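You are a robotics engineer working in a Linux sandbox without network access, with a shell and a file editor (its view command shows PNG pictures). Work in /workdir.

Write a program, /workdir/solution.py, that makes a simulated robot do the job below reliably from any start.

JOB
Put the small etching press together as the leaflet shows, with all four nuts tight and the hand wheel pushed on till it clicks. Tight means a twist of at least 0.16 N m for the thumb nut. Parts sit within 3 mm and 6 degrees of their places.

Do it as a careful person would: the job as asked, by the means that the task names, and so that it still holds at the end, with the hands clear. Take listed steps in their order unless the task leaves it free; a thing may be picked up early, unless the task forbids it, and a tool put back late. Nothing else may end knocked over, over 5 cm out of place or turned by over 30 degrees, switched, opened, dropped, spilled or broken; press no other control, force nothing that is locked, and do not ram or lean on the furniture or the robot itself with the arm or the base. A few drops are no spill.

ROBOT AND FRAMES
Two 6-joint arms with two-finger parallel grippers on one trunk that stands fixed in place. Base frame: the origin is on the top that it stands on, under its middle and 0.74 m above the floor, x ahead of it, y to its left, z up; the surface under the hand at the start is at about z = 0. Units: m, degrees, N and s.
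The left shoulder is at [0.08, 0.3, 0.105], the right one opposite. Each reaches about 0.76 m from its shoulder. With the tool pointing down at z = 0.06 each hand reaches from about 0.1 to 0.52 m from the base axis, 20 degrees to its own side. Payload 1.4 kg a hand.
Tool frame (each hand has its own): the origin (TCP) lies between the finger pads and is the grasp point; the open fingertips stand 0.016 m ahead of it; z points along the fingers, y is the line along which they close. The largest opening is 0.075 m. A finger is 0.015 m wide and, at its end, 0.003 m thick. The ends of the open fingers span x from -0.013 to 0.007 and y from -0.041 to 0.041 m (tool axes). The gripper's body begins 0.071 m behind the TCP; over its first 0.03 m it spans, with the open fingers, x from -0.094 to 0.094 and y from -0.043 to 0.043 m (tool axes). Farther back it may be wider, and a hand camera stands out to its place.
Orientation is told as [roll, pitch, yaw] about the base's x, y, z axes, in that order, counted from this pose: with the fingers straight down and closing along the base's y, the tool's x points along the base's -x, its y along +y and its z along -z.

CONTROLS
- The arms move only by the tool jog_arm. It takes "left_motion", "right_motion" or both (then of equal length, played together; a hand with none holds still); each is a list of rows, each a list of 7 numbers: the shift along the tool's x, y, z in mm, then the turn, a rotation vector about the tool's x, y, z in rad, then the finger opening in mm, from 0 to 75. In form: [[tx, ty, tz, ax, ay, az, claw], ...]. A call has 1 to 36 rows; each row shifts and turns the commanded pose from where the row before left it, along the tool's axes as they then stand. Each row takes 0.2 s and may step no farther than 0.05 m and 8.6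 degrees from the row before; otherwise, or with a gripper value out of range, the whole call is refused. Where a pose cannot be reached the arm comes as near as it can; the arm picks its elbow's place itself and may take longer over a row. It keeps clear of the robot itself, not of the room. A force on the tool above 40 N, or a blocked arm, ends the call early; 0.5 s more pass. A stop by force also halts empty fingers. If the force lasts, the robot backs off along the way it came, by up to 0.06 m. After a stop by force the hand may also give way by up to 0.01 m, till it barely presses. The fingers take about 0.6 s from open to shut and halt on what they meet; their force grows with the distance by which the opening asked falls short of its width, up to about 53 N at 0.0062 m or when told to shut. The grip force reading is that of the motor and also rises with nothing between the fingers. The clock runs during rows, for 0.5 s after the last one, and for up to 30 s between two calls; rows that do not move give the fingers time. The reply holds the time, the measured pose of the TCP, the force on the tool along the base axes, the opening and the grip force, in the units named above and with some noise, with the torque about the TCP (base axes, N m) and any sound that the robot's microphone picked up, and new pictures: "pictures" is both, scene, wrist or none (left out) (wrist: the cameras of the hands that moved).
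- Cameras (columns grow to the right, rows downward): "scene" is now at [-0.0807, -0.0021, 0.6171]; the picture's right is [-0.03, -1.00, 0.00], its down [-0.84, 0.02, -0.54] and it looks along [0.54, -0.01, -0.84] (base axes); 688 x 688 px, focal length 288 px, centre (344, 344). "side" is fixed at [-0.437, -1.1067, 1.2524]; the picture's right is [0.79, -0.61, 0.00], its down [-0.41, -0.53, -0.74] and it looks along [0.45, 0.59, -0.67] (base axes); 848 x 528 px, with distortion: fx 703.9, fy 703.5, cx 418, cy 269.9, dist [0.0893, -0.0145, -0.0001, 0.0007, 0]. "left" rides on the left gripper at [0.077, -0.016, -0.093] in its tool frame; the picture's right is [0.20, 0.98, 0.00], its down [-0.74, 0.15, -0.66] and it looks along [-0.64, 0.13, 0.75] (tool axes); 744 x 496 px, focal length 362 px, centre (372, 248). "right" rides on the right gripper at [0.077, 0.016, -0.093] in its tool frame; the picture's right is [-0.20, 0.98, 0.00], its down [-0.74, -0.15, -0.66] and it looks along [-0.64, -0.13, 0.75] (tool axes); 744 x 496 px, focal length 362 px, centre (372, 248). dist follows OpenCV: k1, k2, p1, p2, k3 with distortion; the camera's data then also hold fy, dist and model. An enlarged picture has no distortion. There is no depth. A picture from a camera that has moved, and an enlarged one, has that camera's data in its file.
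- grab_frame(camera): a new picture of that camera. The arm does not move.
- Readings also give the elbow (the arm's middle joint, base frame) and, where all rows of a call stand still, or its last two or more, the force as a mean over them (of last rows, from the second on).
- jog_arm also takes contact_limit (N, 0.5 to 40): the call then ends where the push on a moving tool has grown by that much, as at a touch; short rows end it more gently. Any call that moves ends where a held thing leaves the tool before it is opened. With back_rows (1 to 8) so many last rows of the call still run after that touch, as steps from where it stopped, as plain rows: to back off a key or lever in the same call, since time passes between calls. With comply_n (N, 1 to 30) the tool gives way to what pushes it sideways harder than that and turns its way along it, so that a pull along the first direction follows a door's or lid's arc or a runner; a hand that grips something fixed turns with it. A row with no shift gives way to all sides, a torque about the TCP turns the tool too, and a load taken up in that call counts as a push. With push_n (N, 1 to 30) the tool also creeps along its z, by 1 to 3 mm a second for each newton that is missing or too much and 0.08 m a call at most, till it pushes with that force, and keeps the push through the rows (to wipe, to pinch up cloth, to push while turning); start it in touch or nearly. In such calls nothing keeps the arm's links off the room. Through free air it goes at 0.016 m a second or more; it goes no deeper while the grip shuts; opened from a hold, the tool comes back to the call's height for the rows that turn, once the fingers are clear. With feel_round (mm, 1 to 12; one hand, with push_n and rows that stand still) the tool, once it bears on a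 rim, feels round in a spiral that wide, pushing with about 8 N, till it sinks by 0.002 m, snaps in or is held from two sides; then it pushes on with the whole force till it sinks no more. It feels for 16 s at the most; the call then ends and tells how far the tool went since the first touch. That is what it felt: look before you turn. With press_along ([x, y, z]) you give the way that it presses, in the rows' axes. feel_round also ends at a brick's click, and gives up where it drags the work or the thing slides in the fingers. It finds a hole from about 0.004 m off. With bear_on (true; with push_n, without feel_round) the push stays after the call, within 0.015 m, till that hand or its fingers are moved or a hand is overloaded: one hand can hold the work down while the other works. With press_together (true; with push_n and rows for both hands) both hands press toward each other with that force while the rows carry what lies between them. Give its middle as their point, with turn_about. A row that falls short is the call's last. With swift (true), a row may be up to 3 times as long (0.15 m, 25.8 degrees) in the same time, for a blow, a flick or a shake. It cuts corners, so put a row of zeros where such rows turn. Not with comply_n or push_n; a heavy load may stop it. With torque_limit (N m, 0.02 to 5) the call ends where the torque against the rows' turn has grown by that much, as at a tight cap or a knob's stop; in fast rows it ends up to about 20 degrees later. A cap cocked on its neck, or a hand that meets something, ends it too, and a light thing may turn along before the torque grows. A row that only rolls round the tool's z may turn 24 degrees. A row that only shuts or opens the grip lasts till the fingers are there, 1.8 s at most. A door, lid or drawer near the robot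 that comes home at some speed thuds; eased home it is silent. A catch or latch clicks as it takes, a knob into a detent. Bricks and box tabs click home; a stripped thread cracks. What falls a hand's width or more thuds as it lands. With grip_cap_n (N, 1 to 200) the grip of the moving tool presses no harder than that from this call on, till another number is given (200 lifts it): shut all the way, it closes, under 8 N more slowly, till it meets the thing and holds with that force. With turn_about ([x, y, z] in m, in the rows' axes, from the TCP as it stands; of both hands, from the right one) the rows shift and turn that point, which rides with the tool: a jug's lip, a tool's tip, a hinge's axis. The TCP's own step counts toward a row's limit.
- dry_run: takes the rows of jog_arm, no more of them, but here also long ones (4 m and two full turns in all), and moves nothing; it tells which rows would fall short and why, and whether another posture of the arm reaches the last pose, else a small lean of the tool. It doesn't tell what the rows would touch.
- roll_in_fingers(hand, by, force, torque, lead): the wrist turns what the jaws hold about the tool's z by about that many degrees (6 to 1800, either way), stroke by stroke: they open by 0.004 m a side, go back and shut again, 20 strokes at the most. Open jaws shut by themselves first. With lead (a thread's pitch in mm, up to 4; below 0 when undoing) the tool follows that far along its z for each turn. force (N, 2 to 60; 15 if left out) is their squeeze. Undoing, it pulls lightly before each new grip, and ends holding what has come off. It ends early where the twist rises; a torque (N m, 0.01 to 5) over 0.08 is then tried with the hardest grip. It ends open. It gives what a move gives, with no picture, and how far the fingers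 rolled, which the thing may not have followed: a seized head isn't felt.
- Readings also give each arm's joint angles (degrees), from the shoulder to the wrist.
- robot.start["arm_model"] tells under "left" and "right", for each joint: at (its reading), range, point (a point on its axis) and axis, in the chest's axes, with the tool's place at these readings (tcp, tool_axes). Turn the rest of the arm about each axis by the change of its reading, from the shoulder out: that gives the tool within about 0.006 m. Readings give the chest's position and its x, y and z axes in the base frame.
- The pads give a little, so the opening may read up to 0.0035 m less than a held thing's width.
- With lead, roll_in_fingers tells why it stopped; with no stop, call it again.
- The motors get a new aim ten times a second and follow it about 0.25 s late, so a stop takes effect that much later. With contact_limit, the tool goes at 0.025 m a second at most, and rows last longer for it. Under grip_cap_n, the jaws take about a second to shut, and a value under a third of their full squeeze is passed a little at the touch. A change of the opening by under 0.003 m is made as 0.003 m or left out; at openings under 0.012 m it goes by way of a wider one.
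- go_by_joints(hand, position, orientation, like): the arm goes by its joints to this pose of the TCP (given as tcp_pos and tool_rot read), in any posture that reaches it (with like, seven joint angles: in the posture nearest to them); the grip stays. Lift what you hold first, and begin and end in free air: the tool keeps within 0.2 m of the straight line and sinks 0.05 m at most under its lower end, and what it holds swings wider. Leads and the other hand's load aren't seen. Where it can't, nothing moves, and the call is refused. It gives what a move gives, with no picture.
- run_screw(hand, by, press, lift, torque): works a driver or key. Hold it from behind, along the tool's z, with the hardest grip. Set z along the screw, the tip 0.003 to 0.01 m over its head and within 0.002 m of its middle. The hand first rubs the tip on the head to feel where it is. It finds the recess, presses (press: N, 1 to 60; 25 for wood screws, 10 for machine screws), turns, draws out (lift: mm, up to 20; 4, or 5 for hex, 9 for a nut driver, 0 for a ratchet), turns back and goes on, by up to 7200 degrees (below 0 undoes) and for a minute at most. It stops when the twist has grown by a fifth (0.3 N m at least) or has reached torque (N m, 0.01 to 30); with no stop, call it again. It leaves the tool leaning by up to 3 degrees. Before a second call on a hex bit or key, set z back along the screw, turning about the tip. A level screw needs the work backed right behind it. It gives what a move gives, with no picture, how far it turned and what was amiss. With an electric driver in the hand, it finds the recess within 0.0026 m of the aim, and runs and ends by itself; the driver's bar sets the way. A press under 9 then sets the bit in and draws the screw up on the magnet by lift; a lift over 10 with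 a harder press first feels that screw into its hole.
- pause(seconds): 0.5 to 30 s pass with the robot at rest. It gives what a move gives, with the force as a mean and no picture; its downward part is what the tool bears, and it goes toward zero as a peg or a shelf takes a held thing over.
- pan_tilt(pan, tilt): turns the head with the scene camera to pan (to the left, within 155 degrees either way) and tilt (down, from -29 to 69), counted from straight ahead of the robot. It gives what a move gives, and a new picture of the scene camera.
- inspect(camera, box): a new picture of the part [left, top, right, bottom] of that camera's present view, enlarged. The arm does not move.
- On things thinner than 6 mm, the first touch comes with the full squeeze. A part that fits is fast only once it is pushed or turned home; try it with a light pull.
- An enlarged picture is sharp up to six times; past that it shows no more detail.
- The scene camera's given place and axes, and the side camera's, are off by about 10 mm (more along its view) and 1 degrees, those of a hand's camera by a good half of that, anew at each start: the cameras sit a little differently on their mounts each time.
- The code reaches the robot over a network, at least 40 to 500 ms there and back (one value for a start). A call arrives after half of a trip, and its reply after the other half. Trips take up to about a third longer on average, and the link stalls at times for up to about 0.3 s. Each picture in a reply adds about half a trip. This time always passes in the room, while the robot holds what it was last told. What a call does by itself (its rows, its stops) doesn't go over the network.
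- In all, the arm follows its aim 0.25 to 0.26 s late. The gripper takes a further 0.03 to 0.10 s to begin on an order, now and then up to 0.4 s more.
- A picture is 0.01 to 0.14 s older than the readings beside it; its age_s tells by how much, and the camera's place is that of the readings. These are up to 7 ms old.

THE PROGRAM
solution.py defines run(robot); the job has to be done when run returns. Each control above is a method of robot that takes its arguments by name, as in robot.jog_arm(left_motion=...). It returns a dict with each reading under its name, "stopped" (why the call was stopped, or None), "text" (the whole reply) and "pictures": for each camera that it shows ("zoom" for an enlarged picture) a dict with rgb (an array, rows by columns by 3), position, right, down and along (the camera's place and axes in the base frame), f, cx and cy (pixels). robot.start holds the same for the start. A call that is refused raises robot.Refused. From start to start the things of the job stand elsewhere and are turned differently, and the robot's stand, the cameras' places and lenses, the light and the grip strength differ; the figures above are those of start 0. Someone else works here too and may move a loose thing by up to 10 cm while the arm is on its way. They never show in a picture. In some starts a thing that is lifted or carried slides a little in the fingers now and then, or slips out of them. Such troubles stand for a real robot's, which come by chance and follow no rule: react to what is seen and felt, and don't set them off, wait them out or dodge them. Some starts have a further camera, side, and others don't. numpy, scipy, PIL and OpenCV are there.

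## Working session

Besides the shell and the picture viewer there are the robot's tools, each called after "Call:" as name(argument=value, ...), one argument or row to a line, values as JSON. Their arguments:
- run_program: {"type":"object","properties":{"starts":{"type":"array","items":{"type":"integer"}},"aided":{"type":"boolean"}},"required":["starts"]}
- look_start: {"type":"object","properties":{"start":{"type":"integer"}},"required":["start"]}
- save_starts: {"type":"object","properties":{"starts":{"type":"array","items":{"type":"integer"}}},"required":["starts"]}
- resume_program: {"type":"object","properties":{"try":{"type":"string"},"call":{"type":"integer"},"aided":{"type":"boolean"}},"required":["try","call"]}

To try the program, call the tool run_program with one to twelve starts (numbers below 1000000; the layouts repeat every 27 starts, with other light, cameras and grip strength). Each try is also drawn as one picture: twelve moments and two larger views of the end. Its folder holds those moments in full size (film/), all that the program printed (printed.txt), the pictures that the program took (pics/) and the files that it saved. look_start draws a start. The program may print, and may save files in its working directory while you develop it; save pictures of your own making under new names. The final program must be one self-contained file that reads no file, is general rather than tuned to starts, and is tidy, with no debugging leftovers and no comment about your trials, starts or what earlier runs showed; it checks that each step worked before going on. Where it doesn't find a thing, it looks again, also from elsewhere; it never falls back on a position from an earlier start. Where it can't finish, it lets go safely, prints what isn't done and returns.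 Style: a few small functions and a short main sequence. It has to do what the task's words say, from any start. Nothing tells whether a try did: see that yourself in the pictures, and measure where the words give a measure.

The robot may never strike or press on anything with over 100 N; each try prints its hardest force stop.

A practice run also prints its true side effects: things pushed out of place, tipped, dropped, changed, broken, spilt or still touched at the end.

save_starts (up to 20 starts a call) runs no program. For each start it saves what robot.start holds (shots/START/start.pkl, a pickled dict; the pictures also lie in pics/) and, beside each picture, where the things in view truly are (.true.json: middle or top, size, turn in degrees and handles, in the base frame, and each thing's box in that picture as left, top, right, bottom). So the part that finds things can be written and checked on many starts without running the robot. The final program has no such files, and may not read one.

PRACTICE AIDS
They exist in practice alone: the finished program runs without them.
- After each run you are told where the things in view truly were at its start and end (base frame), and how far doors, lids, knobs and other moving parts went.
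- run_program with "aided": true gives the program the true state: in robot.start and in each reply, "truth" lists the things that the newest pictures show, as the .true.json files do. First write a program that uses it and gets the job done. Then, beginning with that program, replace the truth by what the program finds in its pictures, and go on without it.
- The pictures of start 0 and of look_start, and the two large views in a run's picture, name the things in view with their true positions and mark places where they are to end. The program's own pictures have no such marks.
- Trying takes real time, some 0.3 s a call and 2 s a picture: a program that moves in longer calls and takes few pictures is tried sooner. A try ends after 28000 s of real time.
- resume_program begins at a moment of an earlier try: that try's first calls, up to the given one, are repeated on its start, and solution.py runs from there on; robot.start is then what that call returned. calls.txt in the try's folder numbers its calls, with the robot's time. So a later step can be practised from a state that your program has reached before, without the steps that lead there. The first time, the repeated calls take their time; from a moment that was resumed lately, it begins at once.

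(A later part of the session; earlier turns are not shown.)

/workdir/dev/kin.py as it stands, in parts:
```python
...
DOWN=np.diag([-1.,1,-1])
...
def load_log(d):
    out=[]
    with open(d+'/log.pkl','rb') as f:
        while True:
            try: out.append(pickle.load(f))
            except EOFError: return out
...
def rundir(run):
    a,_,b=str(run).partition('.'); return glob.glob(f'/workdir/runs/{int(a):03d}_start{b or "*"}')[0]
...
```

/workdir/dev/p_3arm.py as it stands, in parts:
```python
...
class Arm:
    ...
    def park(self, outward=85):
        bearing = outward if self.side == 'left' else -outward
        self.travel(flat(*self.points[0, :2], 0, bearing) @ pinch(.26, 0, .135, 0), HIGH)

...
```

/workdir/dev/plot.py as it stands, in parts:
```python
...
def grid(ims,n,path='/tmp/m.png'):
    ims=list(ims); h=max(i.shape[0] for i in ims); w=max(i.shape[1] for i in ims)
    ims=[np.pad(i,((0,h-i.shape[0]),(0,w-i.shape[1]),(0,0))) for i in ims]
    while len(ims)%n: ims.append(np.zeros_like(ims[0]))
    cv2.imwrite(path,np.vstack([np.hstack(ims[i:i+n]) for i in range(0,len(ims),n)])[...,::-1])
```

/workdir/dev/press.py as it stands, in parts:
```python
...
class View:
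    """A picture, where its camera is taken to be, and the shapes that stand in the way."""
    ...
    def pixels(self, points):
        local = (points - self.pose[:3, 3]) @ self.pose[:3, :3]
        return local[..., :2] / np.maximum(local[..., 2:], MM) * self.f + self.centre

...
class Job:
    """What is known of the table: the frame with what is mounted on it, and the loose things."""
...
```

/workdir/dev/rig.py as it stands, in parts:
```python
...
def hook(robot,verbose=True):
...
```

```bash
cd /workdir/dev; python3 - <<'E'
from kin import *
for s in (0,1,2,4,5,6):
    L=load_log(rundir(f'26.{s}')); last={}
    for n,name,kw,r in L:
        if not r.get('pictures'): continue
        cur={}
        for t in r.get('truth') or []:
            if 'yaw' in t: cur.setdefault(t['name'],[]).append(np.array(t['centre']))
        for k,v in cur.items():
            for p in v:
                old=last.setdefault(k,[])
                if old and min(np.linalg.norm(p-o) for o in old)>.004 and p[2]<.023 and 'frame' not in k and not(abs(p[0]-.2)<.04 and abs(p[1]+.03)<.04): print(s,n,k,p,[o for o in old if o[2]<.023][-4:])
                if not any(np.linalg.norm(p-o)<.004 for o in old): old.append(p)
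E
```

```text
0 0 bearing bar [ 0.44  -0.17   0.016] [array([ 0.375, -0.17 ,  0.016])]
0 0 thumb nut [ 0.355 -0.453  0.007] [array([ 0.475, -0.396,  0.007])]
0 0 thumb nut [ 0.466 -0.269  0.012] [array([ 0.475, -0.396,  0.007]), array([ 0.355, -0.453,  0.007])]
0 0 thumb nut [ 0.4   -0.367  0.009] [array([ 0.475, -0.396,  0.007]), array([ 0.355, -0.453,  0.007]), array([ 0.466, -0.269,  0.012])]
0 127 bed plate [0.476 0.332 0.016] [array([0.449, 0.314, 0.016])]
0 870 hand wheel [ 0.382 -0.016  0.015] [array([ 0.259, -0.312,  0.02 ])]
0 932 hand wheel [ 0.408 -0.032  0.017] [array([ 0.259, -0.312,  0.02 ]), array([ 0.382, -0.016,  0.015])]
1 0 bearing bar [ 0.44  -0.22   0.016] [array([ 0.375, -0.22 ,  0.016])]
1 0 thumb nut [ 0.367 -0.446  0.007] [array([ 0.319, -0.504,  0.007])]
1 0 thumb nut [ 0.394 -0.352  0.012] [array([ 0.319, -0.504,  0.007]), array([ 0.367, -0.446,  0.007])]
1 0 thumb nut [ 0.411 -0.307  0.012] [array([ 0.319, -0.504,  0.007]), array([ 0.367, -0.446,  0.007]), array([ 0.394, -0.352,  0.012])]
1 827 hand wheel [ 0.35  -0.01   0.015] [array([ 0.303, -0.384,  0.02 ])]
2 0 bearing bar [ 0.44  -0.22   0.016] [array([ 0.375, -0.22 ,  0.016])]
2 0 thumb nut [ 0.347 -0.445  0.007] [array([ 0.407, -0.43 ,  0.007])]
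2 0 thumb nut [ 0.379 -0.302  0.012] [array([ 0.407, -0.43 ,  0.007]), array([ 0.347, -0.445,  0.007])]
2 0 thumb nut [ 0.46  -0.47   0.007] [array([ 0.407, -0.43 ,  0.007]), array([ 0.347, -0.445,  0.007]), array([ 0.379, -0.302,  0.012])]
2 42 felt pad [ 0.294 -0.245  0.015] [array([ 0.295, -0.24 ,  0.015])]
2 1252 hand wheel [ 0.398 -0.029  0.015] [array([ 0.186, -0.281,  0.015])]
4 0 bearing bar [ 0.44  -0.27   0.016] [array([ 0.375, -0.27 ,  0.016])]
4 0 thumb nut [ 0.328 -0.494  0.007] [array([ 0.315, -0.446,  0.013])]
4 0 thumb nut [ 0.372 -0.551  0.007] [array([ 0.315, -0.446,  0.013]), array([ 0.328, -0.494,  0.007])]
4 0 thumb nut [ 0.355 -0.4    0.012] [array([ 0.315, -0.446,  0.013]), array([ 0.328, -0.494,  0.007]), array([ 0.372, -0.551,  0.007])]
4 1120 hand wheel [0.379 0.106 0.02 ] [array([ 0.208, -0.394,  0.015])]
5 0 bearing bar [ 0.445 -0.226  0.016] [array([ 0.38 , -0.225,  0.016])]
5 0 thumb nut [ 0.364 -0.367  0.012] [array([ 0.294, -0.497,  0.007])]
5 0 thumb nut [ 0.398 -0.448  0.007] [array([ 0.294, -0.497,  0.007]), array([ 0.364, -0.367,  0.012])]
5 0 thumb nut [ 0.209 -0.411  0.007] [array([ 0.294, -0.497,  0.007]), array([ 0.364, -0.367,  0.012]), array([ 0.398, -0.448,  0.007])]
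6 0 bearing bar [ 0.44  -0.22   0.016] [array([ 0.375, -0.22 ,  0.016])]
6 0 thumb nut [ 0.215 -0.398  0.007] [array([ 0.415, -0.433,  0.007])]
6 0 thumb nut [ 0.358 -0.468  0.007] [array([ 0.415, -0.433,  0.007]), array([ 0.215, -0.398,  0.007])]
6 0 thumb nut [ 0.265 -0.434  0.007] [array([ 0.415, -0.433,  0.007]), array([ 0.215, -0.398,  0.007]), array([ 0.358, -0.468,  0.007])]
```

```bash
cd /workdir/dev; cat kin.py | sed -n 1,200p | grep -n "class Log" -A45; cat plot.py | grep -n "def grid" -A10
```

```text
40:class Log:
41-    def __init__(s,robot):
42-        s.r=robot; s.start=robot.start; s.Refused=robot.Refused; s.f=open('log.pkl','wb'); s.n=0; s.put('start',{},robot.start)
43-    def put(s,name,kw,r):
44-        os.makedirs('im',exist_ok=True)
45-        for k,v in r.get('pictures',{}).items(): cv2.imwrite(f'im/{s.n:04d}_{k}.jpg',v['rgb'][...,::-1],[cv2.IMWRITE_JPEG_QUALITY,96,cv2.IMWRITE_JPEG_SAMPLING_FACTOR,cv2.IMWRITE_JPEG_SAMPLING_FACTOR_444])
46-        r=dict(r); r['pictures']={k:{a:b for a,b in v.items() if a!='rgb'} for k,v in r.get('pictures',{}).items()}
47-        pickle.dump((s.n,name,kw,r),s.f); s.f.flush()
48-        if r.get('truth'): s.truth=r['truth']
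49-    def __getattr__(s,name):
50-        def f(**kw):
51-            r=getattr(s.r,name)(**kw); s.n+=1; s.put(name,kw,r); return r
52-        return f
53-def load_log(d):
54-    out=[]
55-    with open(d+'/log.pkl','rb') as f:
56-        while True:
57-            try: out.append(pickle.load(f))
58-            except EOFError: return out
59-class Raw:
60-    """open-loop command tracking for experiments"""
61-    def __init__(s,robot,h):
62-        s.r=robot; s.h=h; s.K=Kin(pickle.load(open('/workdir/shots/0/start.pkl','rb')),h); s.cmd=read_pose(robot.start,h); s.claw=75; s.last=robot.start
63-    def rows(s,G,step=0.02,ang=0.1):
64-        D=inv(s.cmd)@G; v=lg(D[:3,:3]); n=int(max(1,np.ceil(max(np.linalg.norm(D[:3,3])/step,np.linalg.norm(v)/ang))))
65-        out=[]; P=np.eye(4)
66-        for i in range(1,n+1):
67-            N=T(rv(v*i/n),D[:3,3]*i/n); d=inv(P)@N; P=N
68-            out.append([float(x) for x in np.r_[d[:3,3]*1e3,lg(d[:3,:3]),s.claw]])
69-        s.cmd=G.copy(); return out
70-    def go(s,G,step=0.02,ang=0.1,**kw):
71-        rows=s.rows(G,step,ang)
72-        for i in range(0,len(rows),36):
73-            s.last=s.r.jog_arm(**{s.h+'_motion':rows[i:i+36]},**kw)
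74-            if s.last['stopped']: print('STOP',s.last['stopped']); break
75-        return s.last
76-    def grip(s,w,**kw):
77-        s.claw=w; s.last=s.r.jog_arm(**{s.h+'_motion':[[0,0,0,0,0,0,w]]},**kw); return s.last
78-    def show(s,tag=''):
79-        r=s.last;h=s.h; print(tag,r[h+'_tcp_pos'],r[h+'_tool_rot'],r[h+'_ft_force'],r[h+'_width'],r[h+'_grasp_force'],r['stopped'] or '')
80-def rundir(run):
81-    a,_,b=str(run).partition('.'); return glob.glob(f'/workdir/runs/{int(a):03d}_start{b or "*"}')[0]
82-def shots(run):
83-    """call number -> picture dict (file, cam, reply, truth) for a logged run"""
84-    d=rundir(run); L=load_log(d); out={}; last=L[0][3]
85-    for n,name,kw,r in L[1:]:
17:def grid(ims,n,path='/tmp/m.png'):
18-    ims=list(ims); h=max(i.shape[0] for i in ims); w=max(i.shape[1] for i in ims)
19-    ims=[np.pad(i,((0,h-i.shape[0]),(0,w-i.shape[1]),(0,0))) for i in ims]
20-    while len(ims)%n: ims.append(np.zeros_like(ims[0]))
21-    cv2.imwrite(path,np.vstack([np.hstack(ims[i:i+n]) for i in range(0,len(ims),n)])[...,::-1])
```

```bash
cd /workdir/dev; python3 - <<'E'
from rig import *; from plot import grid
ims=[]
for run in ('26.4','26.0'):
    L=load_log(rundir(run)); z=[(n,kw,r) for n,name,kw,r in L if name=='inspect'][:3]
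    for n,kw,r in z:
        p=r['pictures']['zoom']; im=cv2.imread(f'{rundir(run)}/im/{n:04d}_zoom.jpg')[...,::-1]; print(kw,im.shape,{k:v for k,v in p.items() if k in('f','cx','cy','along')}); ims.append(cv2.resize(im,None,fx=.75,fy=.75,interpolation=cv2.INTER_AREA))
grid(ims,3)
E
```

```text
{'camera': 'scene', 'box': [53, 326, 283, 556]} (688, 688, 3) {'along': array([ 0.6691, -0.1134, -0.7345]), 'f': 798.1, 'cx': 870.5, 'cy': 53.8}
{'camera': 'scene', 'box': [213, 301, 443, 531]} (688, 688, 3) {'along': array([ 0.6691, -0.1134, -0.7345]), 'f': 798.1, 'cx': 391.9, 'cy': 128.6}
{'camera': 'scene', 'box': [354, 280, 584, 510]} (688, 688, 3) {'along': array([ 0.6691, -0.1134, -0.7345]), 'f': 798.1, 'cx': -29.9, 'cy': 191.4}
{'camera': 'scene', 'box': [75, 252, 305, 482]} (688, 688, 3) {'along': array([ 0.5422, -0.014 , -0.8401]), 'f': 862.7, 'cx': 804.7, 'cy': 275.2}
{'camera': 'scene', 'box': [236, 248, 466, 478]} (688, 688, 3) {'along': array([ 0.5422, -0.014 , -0.8401]), 'f': 862.7, 'cx': 323.1, 'cy': 287.2}
{'camera': 'scene', 'box': [395, 245, 625, 475]} (688, 688, 3) {'along': array([ 0.5422, -0.014 , -0.8401]), 'f': 862.7, 'cx': -152.6, 'cy': 296.1}
```

View /tmp/m.png

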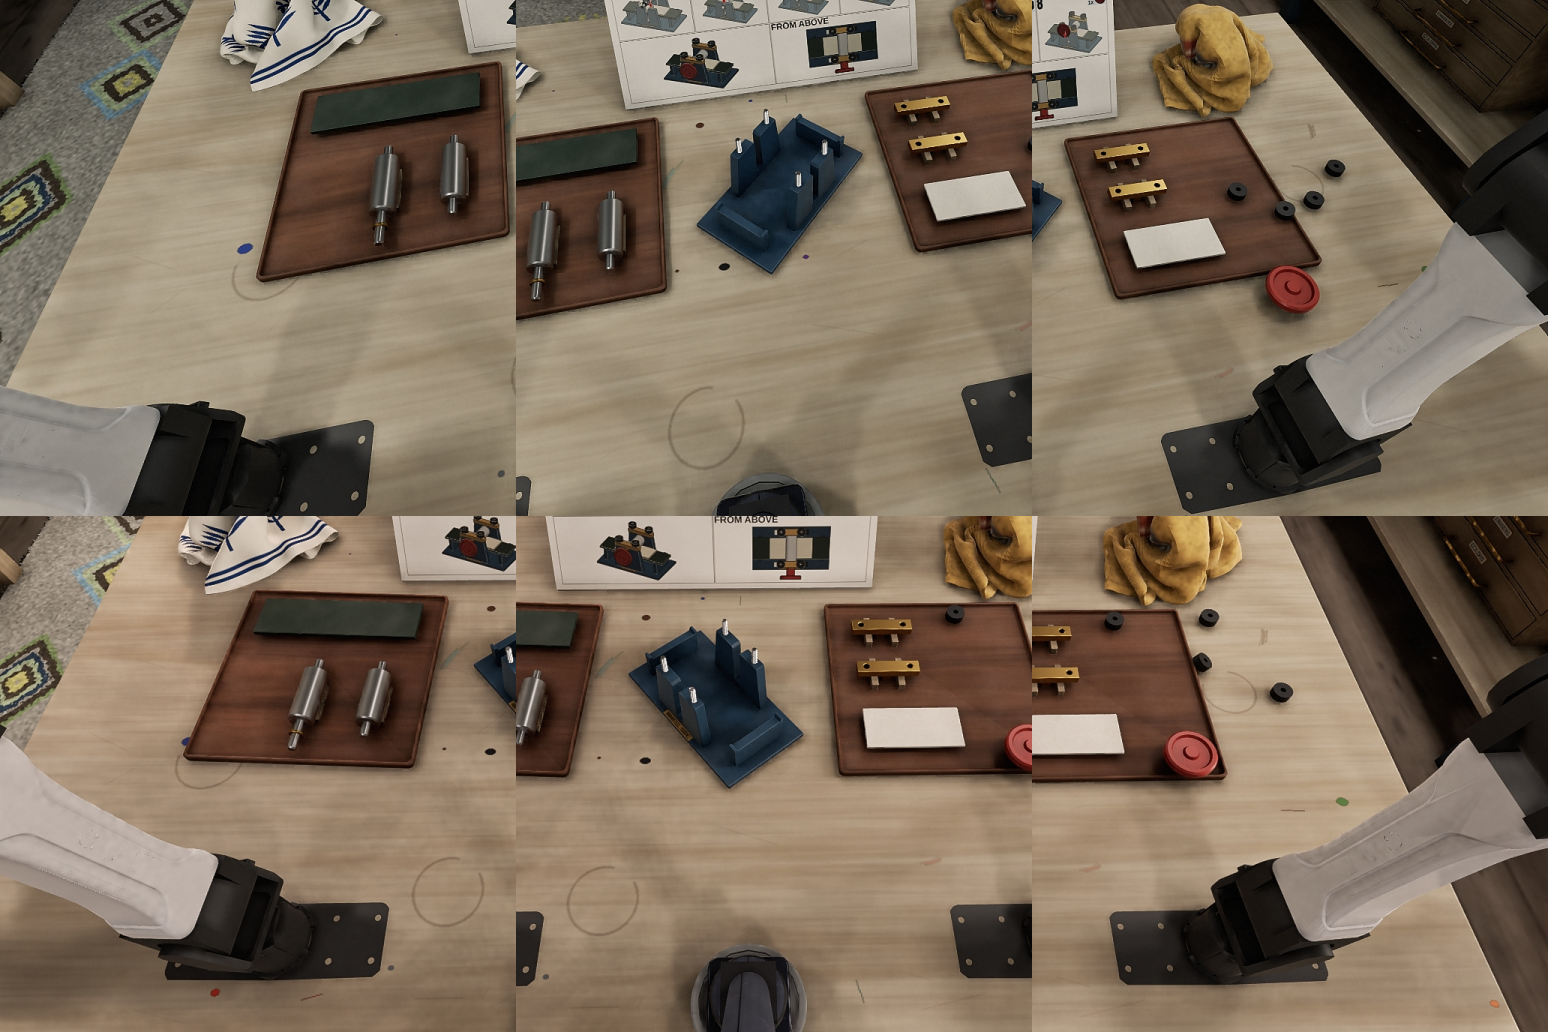

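```bash
cd /workdir; cp solution.py dev/sol_full26.py; cat > solution.py <<'E'
import sys; sys.path.insert(0,'/workdir/dev')
from rig import *
def run(robot):
    robot=hook(robot)
    job=Job(robot)
    for arm in job.arms: arm.park()
    scene=View(robot.pan_tilt(pan=0,tilt=57)['pictures']['scene'])
    for y in (.38,-.02,-.42):
        half=.4*scene.f
        u=np.clip(scene.pixels(np.array([.27,y,0])),half,688-half)
        robot.inspect(camera='scene',box=[int(v) for v in (*(u-half),*(u+half))])
E
```

```text
(no output)
```

Call:
run_program(
  starts=[28,29,30,32,33,34,35,36,37,38,39,40],
  aided=true,
)

```text
start 28: the program ran to its end; ended at 18 s after 8 calls; force stops 0; side effects: none; picture: runs/027_start28/film.png
truly, at the start (base frame, m): press frame middle [0.375, 0.021, 0.05], turned -160.0 degrees; lower roller middle [0.327, 0.2, 0.019], turned -87.0 degrees; bed plate middle [0.444, 0.276, 0.016], turned -87.0 degrees; felt pad middle [0.295, -0.24, 0.015], turned -90.0 degrees; top roller middle [0.314, 0.275, 0.019], turned -87.0 degrees; bearing bar middle [0.375, -0.22, 0.016], turned -90.0 degrees; bearing bar middle [0.44, -0.22, 0.016], turned -90.0 degrees; thumb nut middle [0.319, -0.504, 0.007], turned 127.0 degrees; thumb nut middle [0.367, -0.446, 0.007], turned -96.0 degrees; thumb nut middle [0.394, -0.352, 0.012], turned 70.0 degrees; thumb nut middle [0.411, -0.307, 0.012], turned -94.0 degrees; hand wheel middle [0.303, -0.384, 0.02], turned -105.0 degrees; roller tray middle [0.369, 0.272, 0.007], turned -87.0 degrees; fittings tray middle [0.365, -0.28, 0.008], turned -90.0 degrees; yellow t-shirt middle [0.603, -0.421, 0.032], its own corners (two of the hem, then the upper outer ends) [[0.524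, -0.425, 0.001], [0.596, -0.417, 0.001], [0.652, -0.519, 0.001], [0.548, -0.344, 0.001]], the middle of its top edge [0.687, -0.443, 0.005], 21% lying open; fern print tea towel middle [0.614, 0.422, 0.029], its own corners [[0.506, 0.454, 0.001], [0.582, 0.358, 0.001], [0.649, 0.361, 0.001], [0.599, 0.512, 0.001]], 22% lying open
truly, at the end (base frame, m): press frame middle [0.375, 0.021, 0.05], turned -160.0 degrees; lower roller middle [0.327, 0.2, 0.019], turned -87.0 degrees; bed plate middle [0.444, 0.276, 0.016], turned -87.0 degrees; felt pad middle [0.295, -0.24, 0.015], turned -90.0 degrees; top roller middle [0.314, 0.275, 0.019], turned -87.0 degrees; bearing bar middle [0.375, -0.22, 0.016], turned -90.0 degrees; bearing bar middle [0.44, -0.22, 0.016], turned -90.0 degrees; thumb nut middle [0.319, -0.504, 0.007], turned 127.0 degrees; thumb nut middle [0.367, -0.446, 0.007], turned -96.0 degrees; thumb nut middle [0.394, -0.352, 0.012], turned 70.0 degrees; thumb nut middle [0.411, -0.307, 0.012], turned -94.0 degrees; hand wheel middle [0.303, -0.384, 0.02], turned -105.0 degrees; roller tray middle [0.369, 0.272, 0.007], turned -87.0 degrees; fittings tray middle [0.365, -0.28, 0.008], turned -90.0 degrees

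start 29: the program ran to its end; ended at 16 s after 8 calls; force stops 0; side effects: none; picture: runs/027_start29/film.png
truly, at the start (base frame, m): press frame middle [0.415, -0.025, 0.05], turned -117.0 degrees; lower roller middle [0.327, 0.176, 0.019], turned -87.0 degrees; bed plate middle [0.443, 0.253, 0.016], turned -87.0 degrees; felt pad middle [0.295, -0.24, 0.015], turned -90.0 degrees; top roller middle [0.313, 0.251, 0.019], turned -87.0 degrees; bearing bar middle [0.375, -0.22, 0.016], turned -90.0 degrees; bearing bar middle [0.44, -0.22, 0.016], turned -90.0 degrees; thumb nut middle [0.407, -0.43, 0.007], turned -1.0 degrees; thumb nut middle [0.347, -0.445, 0.007], turned -149.0 degrees; thumb nut middle [0.379, -0.302, 0.012], turned -19.0 degrees; thumb nut middle [0.46, -0.47, 0.007], turned -155.0 degrees; hand wheel middle [0.186, -0.281, 0.015], turned 138.0 degrees; roller tray middle [0.368, 0.249, 0.007], turned -87.0 degrees; fittings tray middle [0.365, -0.28, 0.008], turned -90.0 degrees; yellow t-shirt middle [0.603, -0.421, 0.032], its own corners (two of the hem, then the upper outer ends) [[0.524, -0.425, 0.001], [0.596, -0.417, 0.001], [0.652, -0.519, 0.001], [0.548, -0.344, 0.001]], the middle of its top edge [0.687, -0.443, 0.005], 21% lying open; fern print tea towel middle [0.614, 0.422, 0.029], its own corners [[0.506, 0.454, 0.001], [0.582, 0.358, 0.001], [0.649, 0.361, 0.001], [0.599, 0.512, 0.001]], 22% lying open
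truly, at the end (base frame, m): press frame middle [0.415, -0.025, 0.05], turned -117.0 degrees; lower roller middle [0.327, 0.176, 0.019], turned -87.0 degrees; bed plate middle [0.443, 0.253, 0.016], turned -87.0 degrees; felt pad middle [0.295, -0.24, 0.015], turned -90.0 degrees; top roller middle [0.313, 0.251, 0.019], turned -87.0 degrees; bearing bar middle [0.375, -0.22, 0.016], turned -90.0 degrees; bearing bar middle [0.44, -0.22, 0.016], turned -90.0 degrees; thumb nut middle [0.407, -0.43, 0.007], turned -1.0 degrees; thumb nut middle [0.347, -0.445, 0.007], turned -149.0 degrees; thumb nut middle [0.379, -0.302, 0.012], turned -19.0 degrees; thumb nut middle [0.46, -0.47, 0.007], turned -155.0 degrees; hand wheel middle [0.186, -0.281, 0.015], turned 138.0 degrees; fittings tray middle [0.365, -0.28, 0.008], turned -90.0 degrees; roller tray middle [0.368, 0.249, 0.007], turned -87.0 degrees

start 30: the program ran to its end; ended at 17 s after 8 calls; force stops 0; side effects: none; picture: runs/027_start30/film.png
truly, at the start (base frame, m): press frame middle [0.38, 0.016, 0.05], turned -17.0 degrees; lower roller middle [0.324, 0.181, 0.019], turned -91.0 degrees; bed plate middle [0.445, 0.249, 0.016], turned -91.0 degrees; felt pad middle [0.295, -0.24, 0.015], turned -90.0 degrees; top roller middle [0.316, 0.256, 0.019], turned -91.0 degrees; bearing bar middle [0.375, -0.22, 0.016], turned -90.0 degrees; bearing bar middle [0.44, -0.22, 0.016], turned -90.0 degrees; thumb nut middle [0.239, -0.479, 0.007], turned 70.0 degrees; thumb nut middle [0.359, -0.416, 0.009], turned -20.0 degrees; thumb nut middle [0.226, -0.4, 0.007], turned -119.0 degrees; thumb nut middle [0.362, -0.301, 0.012], turned -78.0 degrees; hand wheel middle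 [0.3, -0.36, 0.02], turned -90.0 degrees; roller tray middle [0.37, 0.25, 0.007], turned -91.0 degrees; fittings tray middle [0.365, -0.28, 0.008], turned -90.0 degrees; yellow t-shirt middle [0.603, -0.421, 0.032], its own corners (two of the hem, then the upper outer ends) [[0.524, -0.425, 0.001], [0.596, -0.417, 0.001], [0.652, -0.519, 0.001], [0.548, -0.344, 0.001]], the middle of its top edge [0.687, -0.443, 0.005], 21% lying open; fern print tea towel middle [0.614, 0.422, 0.029], its own corners [[0.506, 0.454, 0.001], [0.582, 0.358, 0.001], [0.649, 0.361, 0.001], [0.599, 0.512, 0.001]], 22% lying open
truly, at the end (base frame, m): press frame middle [0.38, 0.016, 0.05], turned -17.0 degrees; lower roller middle [0.324, 0.181, 0.019], turned -91.0 degrees; bed plate middle [0.445, 0.249, 0.016], turned -91.0 degrees; felt pad middle [0.295, -0.24, 0.015], turned -90.0 degrees; top roller middle [0.316, 0.256, 0.019], turned -91.0 degrees; bearing bar middle [0.375, -0.22, 0.016], turned -90.0 degrees; bearing bar middle [0.44, -0.22, 0.016], turned -90.0 degrees; thumb nut middle [0.239, -0.479, 0.007], turned 70.0 degrees; thumb nut middle [0.359, -0.416, 0.009], turned -20.0 degrees; thumb nut middle [0.226, -0.4, 0.007], turned -119.0 degrees; thumb nut middle [0.362, -0.301, 0.012], turned -78.0 degrees; hand wheel middle [0.3, -0.36, 0.02], turned -90.0 degrees; fittings tray middle [0.365, -0.28, 0.008], turned -90.0 degrees; roller tray middle [0.37, 0.25, 0.007], turned -91.0 degrees

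start 32: the program ran to its end; ended at 16 s after 8 calls; force stops 0; side effects: none; picture: runs/027_start32/film.png
truly, at the start (base frame, m): press frame middle [0.355, -0.047, 0.05], turned -168.0 degrees; lower roller middle [0.323, 0.15, 0.019], turned -91.0 degrees; bed plate middle [0.445, 0.216, 0.016], turned -91.0 degrees; felt pad middle [0.299, -0.244, 0.015], turned -91.0 degrees; top roller middle [0.315, 0.225, 0.019], turned -91.0 degrees; bearing bar middle [0.38, -0.225, 0.016], turned -91.0 degrees; bearing bar middle [0.445, -0.226, 0.016], turned -91.0 degrees; thumb nut middle [0.294, -0.497, 0.007], turned 143.0 degrees; thumb nut middle [0.364, -0.367, 0.012], turned -105.0 degrees; thumb nut middle [0.398, -0.448, 0.007], turned -117.0 degrees; thumb nut middle [0.209, -0.411, 0.007], turned 141.0 degrees; hand wheel middle [0.179, -0.305, 0.015], turned -83.0 degrees; fittings tray middle [0.369, -0.285, 0.008], turned -91.0 degrees; roller tray middle [0.37, 0.218, 0.007], turned -91.0 degrees; yellow t-shirt middle [0.603, -0.421, 0.032], its own corners (two of the hem, then the upper outer ends) [[0.524, -0.425, 0.001], [0.596, -0.417, 0.001], [0.652, -0.519, 0.001], [0.548, -0.344, 0.001]], the middle of its top edge [0.687, -0.443, 0.005], 21% lying open; fern print tea towel middle [0.614, 0.422, 0.029], its own corners [[0.506, 0.454, 0.001], [0.582, 0.358, 0.001], [0.649, 0.361, 0.001], [0.599, 0.512, 0.001]], 22% lying open
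truly, at the end (base frame, m): press frame middle [0.355, -0.047, 0.05], turned -168.0 degrees; lower roller middle [0.323, 0.15, 0.019], turned -91.0 degrees; bed plate middle [0.445, 0.216, 0.016], turned -91.0 degrees; felt pad middle [0.299, -0.244, 0.015], turned -91.0 degrees; top roller middle [0.315, 0.225, 0.019], turned -91.0 degrees; bearing bar middle [0.38, -0.225, 0.016], turned -91.0 degrees; bearing bar middle [0.445, -0.226, 0.016], turned -91.0 degrees; thumb nut middle [0.294, -0.497, 0.007], turned 143.0 degrees; thumb nut middle [0.364, -0.367, 0.012], turned -105.0 degrees; thumb nut middle [0.398, -0.448, 0.007], turned -117.0 degrees; thumb nut middle [0.209, -0.411, 0.007], turned 141.0 degrees; hand wheel middle [0.179, -0.305, 0.015], turned -83.0 degrees; fittings tray middle [0.369, -0.285, 0.008], turned -91.0 degrees

start 33: the program ran to its end; ended at 18 s after 8 calls; force stops 0; side effects: none; picture: runs/027_start33/film.png
truly, at the start (base frame, m): press frame middle [0.348, -0.015, 0.05], turned -84.0 degrees; lower roller middle [0.32, 0.19, 0.019], turned -90.0 degrees; bed plate middle [0.44, 0.26, 0.016], turned -90.0 degrees; felt pad middle [0.295, -0.24, 0.015], turned -90.0 degrees; top roller middle [0.31, 0.265, 0.019], turned -90.0 degrees; bearing bar middle [0.375, -0.22, 0.016], turned -90.0 degrees; bearing bar middle [0.44, -0.22, 0.016], turned -90.0 degrees; thumb nut middle [0.415, -0.433, 0.007], turned 61.0 degrees; thumb nut middle [0.215, -0.398, 0.007], turned -41.0 degrees; thumb nut middle [0.358, -0.468, 0.007], turned 157.0 degrees; thumb nut middle [0.265, -0.434, 0.007], turned 114.0 degrees; hand wheel middle [0.3, -0.36, 0.02], turned -90.0 degrees; roller tray middle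 [0.365, 0.26, 0.007], turned -90.0 degrees; fittings tray middle [0.365, -0.28, 0.008], turned -90.0 degrees; yellow t-shirt middle [0.603, -0.421, 0.032], its own corners (two of the hem, then the upper outer ends) [[0.524, -0.425, 0.001], [0.596, -0.417, 0.001], [0.652, -0.519, 0.001], [0.548, -0.344, 0.001]], the middle of its top edge [0.687, -0.443, 0.005], 21% lying open; fern print tea towel middle [0.614, 0.422, 0.029], its own corners [[0.506, 0.454, 0.001], [0.582, 0.358, 0.001], [0.649, 0.361, 0.001], [0.599, 0.512, 0.001]], 22% lying open
truly, at the end (base frame, m): press frame middle [0.348, -0.015, 0.05], turned -84.0 degrees; lower roller middle [0.32, 0.19, 0.019], turned -90.0 degrees; bed plate middle [0.44, 0.26, 0.016], turned -90.0 degrees; felt pad middle [0.295, -0.24, 0.015], turned -90.0 degrees; top roller middle [0.31, 0.265, 0.019], turned -90.0 degrees; bearing bar middle [0.375, -0.22, 0.016], turned -90.0 degrees; bearing bar middle [0.44, -0.22, 0.016], turned -90.0 degrees; thumb nut middle [0.415, -0.433, 0.007], turned 61.0 degrees; thumb nut middle [0.215, -0.398, 0.007], turned -41.0 degrees; thumb nut middle [0.358, -0.468, 0.007], turned 157.0 degrees; thumb nut middle [0.265, -0.434, 0.007], turned 114.0 degrees; hand wheel middle [0.3, -0.36, 0.02], turned -90.0 degrees; fittings tray middle [0.365, -0.28, 0.008], turned -90.0 degrees; roller tray middle [0.365, 0.26, 0.007], turned -90.0 degrees

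start 34: the program ran to its end; ended at 16 s after 8 calls; force stops 0; side effects: none; picture: runs/027_start34/film.png
truly, at the start (base frame, m): press frame middle [0.384, -0.003, 0.05], turned 171.0 degrees; lower roller middle [0.318, 0.149, 0.019], turned -92.0 degrees; bed plate middle [0.441, 0.214, 0.016], turned -92.0 degrees; felt pad middle [0.295, -0.24, 0.015], turned -90.0 degrees; top roller middle [0.312, 0.224, 0.019], turned -92.0 degrees; bearing bar middle [0.375, -0.22, 0.016], turned -90.0 degrees; bearing bar middle [0.44, -0.22, 0.016], turned -90.0 degrees; thumb nut middle [0.454, -0.476, 0.007], turned 85.0 degrees; thumb nut middle [0.347, -0.416, 0.009], turned -22.0 degrees; thumb nut middle [0.352, -0.324, 0.012], turned 140.0 degrees; thumb nut middle [0.404, -0.327, 0.012], turned -85.0 degrees; hand wheel middle [0.228, -0.387, 0.015], turned 18.0 degrees; fittings tray middle [0.365, -0.28, 0.008], turned -90.0 degrees; roller tray middle [0.366, 0.217, 0.007], turned -92.0 degrees; yellow t-shirt middle [0.603, -0.421, 0.032], its own corners (two of the hem, then the upper outer ends) [[0.524, -0.425, 0.001], [0.596, -0.417, 0.001], [0.652, -0.519, 0.001], [0.548, -0.344, 0.001]], the middle of its top edge [0.687, -0.443, 0.005], 21% lying open; fern print tea towel middle [0.614, 0.422, 0.029], its own corners [[0.506, 0.454, 0.001], [0.582, 0.358, 0.001], [0.649, 0.361, 0.001], [0.599, 0.512, 0.001]], 22% lying open
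truly, at the end (base frame, m): press frame middle [0.384, -0.003, 0.05], turned 171.0 degrees; lower roller middle [0.318, 0.149, 0.019], turned -92.0 degrees; bed plate middle [0.441, 0.214, 0.016], turned -92.0 degrees; felt pad middle [0.295, -0.24, 0.015], turned -90.0 degrees; top roller middle [0.312, 0.224, 0.019], turned -92.0 degrees; bearing bar middle [0.375, -0.22, 0.016], turned -90.0 degrees; bearing bar middle [0.44, -0.22, 0.016], turned -90.0 degrees; thumb nut middle [0.454, -0.476, 0.007], turned 85.0 degrees; thumb nut middle [0.347, -0.416, 0.009], turned -22.0 degrees; thumb nut middle [0.352, -0.324, 0.012], turned 140.0 degrees; thumb nut middle [0.404, -0.327, 0.012], turned -85.0 degrees; hand wheel middle [0.228, -0.387, 0.015], turned 18.0 degrees; fittings tray middle [0.365, -0.28, 0.008], turned -90.0 degrees

start 35: the program ran to its end; ended at 16 s after 8 calls; force stops 0; side effects: none; picture: runs/027_start35/film.png
truly, at the start (base frame, m): press frame middle [0.363, 0.016, 0.05], turned 17.0 degrees; lower roller middle [0.32, 0.19, 0.019], turned -90.0 degrees; bed plate middle [0.44, 0.26, 0.016], turned -90.0 degrees; felt pad middle [0.287, -0.226, 0.015], turned -86.0 degrees; top roller middle [0.31, 0.265, 0.019], turned -90.0 degrees; bearing bar middle [0.365, -0.2, 0.016], turned -86.0 degrees; bearing bar middle [0.43, -0.195, 0.016], turned -86.0 degrees; thumb nut middle [0.405, -0.321, 0.012], turned -113.0 degrees; thumb nut middle [0.466, -0.339, 0.012], turned -57.0 degrees; thumb nut middle [0.424, -0.473, 0.007], turned -89.0 degrees; thumb nut middle [0.321, -0.443, 0.007], turned 169.0 degrees; hand wheel middle [0.279, -0.36, 0.02], turned 18.0 degrees; roller tray middle [0.365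, 0.26, 0.007], turned -90.0 degrees; fittings tray middle [0.36, -0.261, 0.008], turned -86.0 degrees; yellow t-shirt middle [0.603, -0.421, 0.032], its own corners (two of the hem, then the upper outer ends) [[0.524, -0.425, 0.001], [0.596, -0.417, 0.001], [0.652, -0.519, 0.001], [0.548, -0.344, 0.001]], the middle of its top edge [0.687, -0.443, 0.005], 21% lying open; fern print tea towel middle [0.614, 0.422, 0.029], its own corners [[0.506, 0.454, 0.001], [0.582, 0.358, 0.001], [0.649, 0.361, 0.001], [0.599, 0.512, 0.001]], 22% lying open
truly, at the end (base frame, m): press frame middle [0.363, 0.016, 0.05], turned 17.0 degrees; lower roller middle [0.32, 0.19, 0.019], turned -90.0 degrees; bed plate middle [0.44, 0.26, 0.016], turned -90.0 degrees; felt pad middle [0.287, -0.226, 0.015], turned -86.0 degrees; top roller middle [0.31, 0.265, 0.019], turned -90.0 degrees; bearing bar middle [0.365, -0.2, 0.016], turned -86.0 degrees; bearing bar middle [0.43, -0.195, 0.016], turned -86.0 degrees; thumb nut middle [0.405, -0.321, 0.012], turned -113.0 degrees; thumb nut middle [0.466, -0.339, 0.012], turned -57.0 degrees; thumb nut middle [0.424, -0.473, 0.007], turned -89.0 degrees; thumb nut middle [0.321, -0.443, 0.007], turned 169.0 degrees; hand wheel middle [0.279, -0.36, 0.02], turned 18.0 degrees; fittings tray middle [0.36, -0.261, 0.008], turned -86.0 degrees; roller tray middle [0.365, 0.26, 0.007], turned -90.0 degrees

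start 36: the program ran to its end; ended at 16 s after 8 calls; force stops 0; side effects: none; picture: runs/027_start36/film.png
truly, at the start (base frame, m): press frame middle [0.358, -0.005, 0.05], turned 172.0 degrees; lower roller middle [0.33, 0.199, 0.019], turned -89.0 degrees; bed plate middle [0.449, 0.271, 0.016], turned -89.0 degrees; felt pad middle [0.295, -0.24, 0.015], turned -90.0 degrees; top roller middle [0.319, 0.274, 0.019], turned -89.0 degrees; bearing bar middle [0.375, -0.22, 0.016], turned -90.0 degrees; bearing bar middle [0.44, -0.22, 0.016], turned -90.0 degrees; thumb nut middle [0.215, -0.454, 0.007], turned 104.0 degrees; thumb nut middle [0.425, -0.384, 0.012], turned 15.0 degrees; thumb nut middle [0.335, -0.352, 0.012], turned 142.0 degrees; thumb nut middle [0.435, -0.501, 0.007], turned -140.0 degrees; hand wheel middle [0.222, -0.259, 0.015], turned -7.0 degrees; roller tray middle [0.374, 0.27, 0.007], turned -89.0 degrees; fittings tray middle [0.365, -0.28, 0.008], turned -90.0 degrees; yellow t-shirt middle [0.603, -0.421, 0.032], its own corners (two of the hem, then the upper outer ends) [[0.524, -0.425, 0.001], [0.596, -0.417, 0.001], [0.652, -0.519, 0.001], [0.548, -0.344, 0.001]], the middle of its top edge [0.687, -0.443, 0.005], 21% lying open; fern print tea towel middle [0.614, 0.422, 0.029], its own corners [[0.506, 0.454, 0.001], [0.582, 0.358, 0.001], [0.649, 0.361, 0.001], [0.599, 0.512, 0.001]], 22% lying open
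truly, at the end (base frame, m): press frame middle [0.358, -0.005, 0.05], turned 172.0 degrees; lower roller middle [0.33, 0.199, 0.019], turned -89.0 degrees; bed plate middle [0.449, 0.271, 0.016], turned -89.0 degrees; felt pad middle [0.295, -0.24, 0.015], turned -90.0 degrees; top roller middle [0.319, 0.274, 0.019], turned -89.0 degrees; bearing bar middle [0.375, -0.22, 0.016], turned -90.0 degrees; bearing bar middle [0.44, -0.22, 0.016], turned -90.0 degrees; thumb nut middle [0.215, -0.454, 0.007], turned 104.0 degrees; thumb nut middle [0.425, -0.384, 0.012], turned 15.0 degrees; thumb nut middle [0.335, -0.352, 0.012], turned 142.0 degrees; thumb nut middle [0.435, -0.501, 0.007], turned -140.0 degrees; hand wheel middle [0.222, -0.259, 0.015], turned -7.0 degrees; fittings tray middle [0.365, -0.28, 0.008], turned -90.0 degrees; roller tray middle [0.374, 0.27, 0.007], turned -89.0 degrees

start 37: the program ran to its end; ended at 16 s after 8 calls; force stops 0; side effects: none; picture: runs/027_start37/film.png
truly, at the start (base frame, m): press frame middle [0.391, 0.037, 0.05], turned 114.0 degrees; lower roller middle [0.322, 0.234, 0.019], turned -91.0 degrees; bed plate middle [0.443, 0.303, 0.016], turned -91.0 degrees; felt pad middle [0.295, -0.19, 0.015], turned -90.0 degrees; top roller middle [0.313, 0.309, 0.019], turned -91.0 degrees; bearing bar middle [0.375, -0.17, 0.016], turned -90.0 degrees; bearing bar middle [0.44, -0.17, 0.016], turned -90.0 degrees; thumb nut middle [0.459, -0.447, 0.007], turned 97.0 degrees; thumb nut middle [0.363, -0.298, 0.012], turned 175.0 degrees; thumb nut middle [0.414, -0.325, 0.012], turned -149.0 degrees; thumb nut middle [0.417, -0.384, 0.007], turned 28.0 degrees; hand wheel middle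 [0.211, -0.341, 0.015], turned -50.0 degrees; roller tray middle [0.368, 0.303, 0.007], turned -91.0 degrees; fittings tray middle [0.365, -0.23, 0.008], turned -90.0 degrees; yellow t-shirt middle [0.603, -0.371, 0.032], its own corners (two of the hem, then the upper outer ends) [[0.524, -0.375, 0.001], [0.596, -0.367, 0.001], [0.652, -0.469, 0.001], [0.548, -0.294, 0.001]], the middle of its top edge [0.687, -0.393, 0.005], 21% lying open; fern print tea towel middle [0.614, 0.472, 0.029], its own corners [[0.506, 0.504, 0.001], [0.582, 0.408, 0.001], [0.649, 0.411, 0.001], [0.599, 0.562, 0.001]], 22% lying open
truly, at the end (base frame, m): press frame middle [0.391, 0.037, 0.05], turned 114.0 degrees; lower roller middle [0.322, 0.234, 0.019], turned -91.0 degrees; bed plate middle [0.443, 0.303, 0.016], turned -91.0 degrees; felt pad middle [0.295, -0.19, 0.015], turned -90.0 degrees; top roller middle [0.313, 0.309, 0.019], turned -91.0 degrees; bearing bar middle [0.375, -0.17, 0.016], turned -90.0 degrees; bearing bar middle [0.44, -0.17, 0.016], turned -90.0 degrees; thumb nut middle [0.459, -0.447, 0.007], turned 97.0 degrees; thumb nut middle [0.363, -0.298, 0.012], turned 175.0 degrees; thumb nut middle [0.414, -0.325, 0.012], turned -149.0 degrees; thumb nut middle [0.417, -0.384, 0.007], turned 28.0 degrees; hand wheel middle [0.211, -0.341, 0.015], turned -50.0 degrees; roller tray middle [0.368, 0.303, 0.007], turned -91.0 degrees

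start 38: the program ran to its end; ended at 15 s after 8 calls; force stops 0; side effects: none; picture: runs/027_start38/film.png
truly, at the start (base frame, m): press frame middle [0.288, 0.086, 0.05], turned -120.0 degrees; lower roller middle [0.275, 0.29, 0.019], turned -88.0 degrees; bed plate middle [0.392, 0.365, 0.016], turned -88.0 degrees; felt pad middle [0.245, -0.14, 0.015], turned -90.0 degrees; top roller middle [0.263, 0.365, 0.019], turned -88.0 degrees; bearing bar middle [0.325, -0.12, 0.016], turned -90.0 degrees; bearing bar middle [0.39, -0.12, 0.016], turned -90.0 degrees; thumb nut middle [0.357, -0.356, 0.007], turned -28.0 degrees; thumb nut middle [0.169, -0.343, 0.007], turned 161.0 degrees; thumb nut middle [0.271, -0.35, 0.007], turned 122.0 degrees; thumb nut middle [0.27, -0.273, 0.012], turned 121.0 degrees; hand wheel middle [0.112, -0.16, 0.015], turned -136.0 degrees; roller tray middle [0.317, 0.362, 0.007], turned -88.0 degrees; yellow t-shirt middle [0.553, -0.321, 0.032], its own corners (two of the hem, then the upper outer ends) [[0.474, -0.325, 0.001], [0.546, -0.317, 0.001], [0.602, -0.419, 0.001], [0.498, -0.244, 0.001]], the middle of its top edge [0.637, -0.343, 0.005], 21% lying open; fittings tray middle [0.315, -0.18, 0.008], turned -90.0 degrees; press leaflet middle [0.566, 0.054, 0.133], turned -89.0 degrees
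truly, at the end (base frame, m): press frame middle [0.288, 0.086, 0.05], turned -120.0 degrees; lower roller middle [0.275, 0.29, 0.019], turned -88.0 degrees; bed plate middle [0.392, 0.365, 0.016], turned -88.0 degrees; felt pad middle [0.245, -0.14, 0.015], turned -90.0 degrees; top roller middle [0.263, 0.365, 0.019], turned -88.0 degrees; bearing bar middle [0.325, -0.12, 0.016], turned -90.0 degrees; bearing bar middle [0.39, -0.12, 0.016], turned -90.0 degrees; thumb nut middle [0.357, -0.356, 0.007], turned -28.0 degrees; thumb nut middle [0.169, -0.343, 0.007], turned 161.0 degrees; thumb nut middle [0.271, -0.35, 0.007], turned 122.0 degrees; thumb nut middle [0.27, -0.273, 0.012], turned 121.0 degrees; hand wheel middle [0.112, -0.16, 0.015], turned -136.0 degrees; roller tray middle [0.317, 0.362, 0.007], turned -88.0 degrees

start 39: the program ran to its end; ended at 17 s after 8 calls; force stops 0; side effects: none; picture: runs/027_start39/film.png
truly, at the start (base frame, m): press frame middle [0.377, 0.046, 0.05], turned 160.0 degrees; lower roller middle [0.323, 0.215, 0.019], turned -87.0 degrees; bed plate middle [0.44, 0.29, 0.016], turned -87.0 degrees; felt pad middle [0.295, -0.19, 0.015], turned -90.0 degrees; top roller middle [0.31, 0.289, 0.019], turned -87.0 degrees; bearing bar middle [0.375, -0.17, 0.016], turned -90.0 degrees; bearing bar middle [0.44, -0.17, 0.016], turned -90.0 degrees; thumb nut middle [0.443, -0.253, 0.012], turned -45.0 degrees; thumb nut middle [0.384, -0.279, 0.012], turned 165.0 degrees; thumb nut middle [0.459, -0.402, 0.007], turned 48.0 degrees; thumb nut middle [0.322, -0.402, 0.007], turned 63.0 degrees; hand wheel middle [0.21, -0.336, 0.015], turned 54.0 degrees; roller tray middle [0.365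, 0.287, 0.007], turned -87.0 degrees; fittings tray middle [0.365, -0.23, 0.008], turned -90.0 degrees; yellow t-shirt middle [0.603, -0.371, 0.032], its own corners (two of the hem, then the upper outer ends) [[0.524, -0.375, 0.001], [0.596, -0.367, 0.001], [0.652, -0.469, 0.001], [0.548, -0.294, 0.001]], the middle of its top edge [0.687, -0.393, 0.005], 21% lying open; fern print tea towel middle [0.614, 0.472, 0.029], its own corners [[0.506, 0.504, 0.001], [0.582, 0.408, 0.001], [0.649, 0.411, 0.001], [0.599, 0.562, 0.001]], 22% lying open
truly, at the end (base frame, m): press frame middle [0.377, 0.046, 0.05], turned 160.0 degrees; lower roller middle [0.323, 0.215, 0.019], turned -87.0 degrees; bed plate middle [0.44, 0.29, 0.016], turned -87.0 degrees; felt pad middle [0.295, -0.19, 0.015], turned -90.0 degrees; top roller middle [0.31, 0.289, 0.019], turned -87.0 degrees; bearing bar middle [0.375, -0.17, 0.016], turned -90.0 degrees; bearing bar middle [0.44, -0.17, 0.016], turned -90.0 degrees; thumb nut middle [0.443, -0.253, 0.012], turned -45.0 degrees; thumb nut middle [0.384, -0.279, 0.012], turned 165.0 degrees; thumb nut middle [0.459, -0.402, 0.007], turned 48.0 degrees; thumb nut middle [0.322, -0.402, 0.007], turned 63.0 degrees; hand wheel middle [0.21, -0.336, 0.015], turned 54.0 degrees; roller tray middle [0.365, 0.287, 0.007], turned -87.0 degrees

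start 40: the program ran to its end; ended at 17 s after 8 calls; force stops 0; side effects: none; picture: runs/027_start40/film.png
truly, at the start (base frame, m): press frame middle [0.358, 0.009, 0.05], turned 179.0 degrees; lower roller middle [0.327, 0.179, 0.019], turned -86.0 degrees; bed plate middle [0.442, 0.257, 0.016], turned -86.0 degrees; felt pad middle [0.297, -0.234, 0.015], turned -95.0 degrees; top roller middle [0.312, 0.253, 0.019], turned -86.0 degrees; bearing bar middle [0.378, -0.22, 0.016], turned -95.0 degrees; bearing bar middle [0.443, -0.226, 0.016], turned -95.0 degrees; thumb nut middle [0.462, -0.392, 0.012], turned -103.0 degrees; thumb nut middle [0.277, -0.471, 0.007], turned 78.0 degrees; thumb nut middle [0.412, -0.327, 0.012], turned 70.0 degrees; thumb nut middle [0.418, -0.485, 0.007], turned -121.0 degrees; hand wheel middle [0.299, -0.385, 0.02], turned -30.0 degrees; roller tray middle [0.367, 0.252, 0.007], turned -86.0 degrees; fittings tray middle [0.363, -0.279, 0.008], turned -95.0 degrees; yellow t-shirt middle [0.603, -0.421, 0.032], its own corners (two of the hem, then the upper outer ends) [[0.524, -0.425, 0.001], [0.596, -0.417, 0.001], [0.652, -0.519, 0.001], [0.548, -0.344, 0.001]], the middle of its top edge [0.687, -0.443, 0.005], 21% lying open; fern print tea towel middle [0.614, 0.422, 0.029], its own corners [[0.506, 0.454, 0.001], [0.582, 0.358, 0.001], [0.649, 0.361, 0.001], [0.599, 0.512, 0.001]], 22% lying open
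truly, at the end (base frame, m): press frame middle [0.358, 0.009, 0.05], turned 179.0 degrees; lower roller middle [0.327, 0.179, 0.019], turned -86.0 degrees; bed plate middle [0.442, 0.257, 0.016], turned -86.0 degrees; felt pad middle [0.297, -0.234, 0.015], turned -95.0 degrees; top roller middle [0.312, 0.253, 0.019], turned -86.0 degrees; bearing bar middle [0.378, -0.22, 0.016], turned -95.0 degrees; bearing bar middle [0.443, -0.226, 0.016], turned -95.0 degrees; thumb nut middle [0.462, -0.392, 0.012], turned -103.0 degrees; thumb nut middle [0.277, -0.471, 0.007], turned 78.0 degrees; thumb nut middle [0.412, -0.327, 0.012], turned 70.0 degrees; thumb nut middle [0.418, -0.485, 0.007], turned -121.0 degrees; hand wheel middle [0.299, -0.385, 0.02], turned -30.0 degrees; fittings tray middle [0.363, -0.279, 0.008], turned -95.0 degrees; roller tray middle [0.367, 0.252, 0.007], turned -86.0 degrees
```

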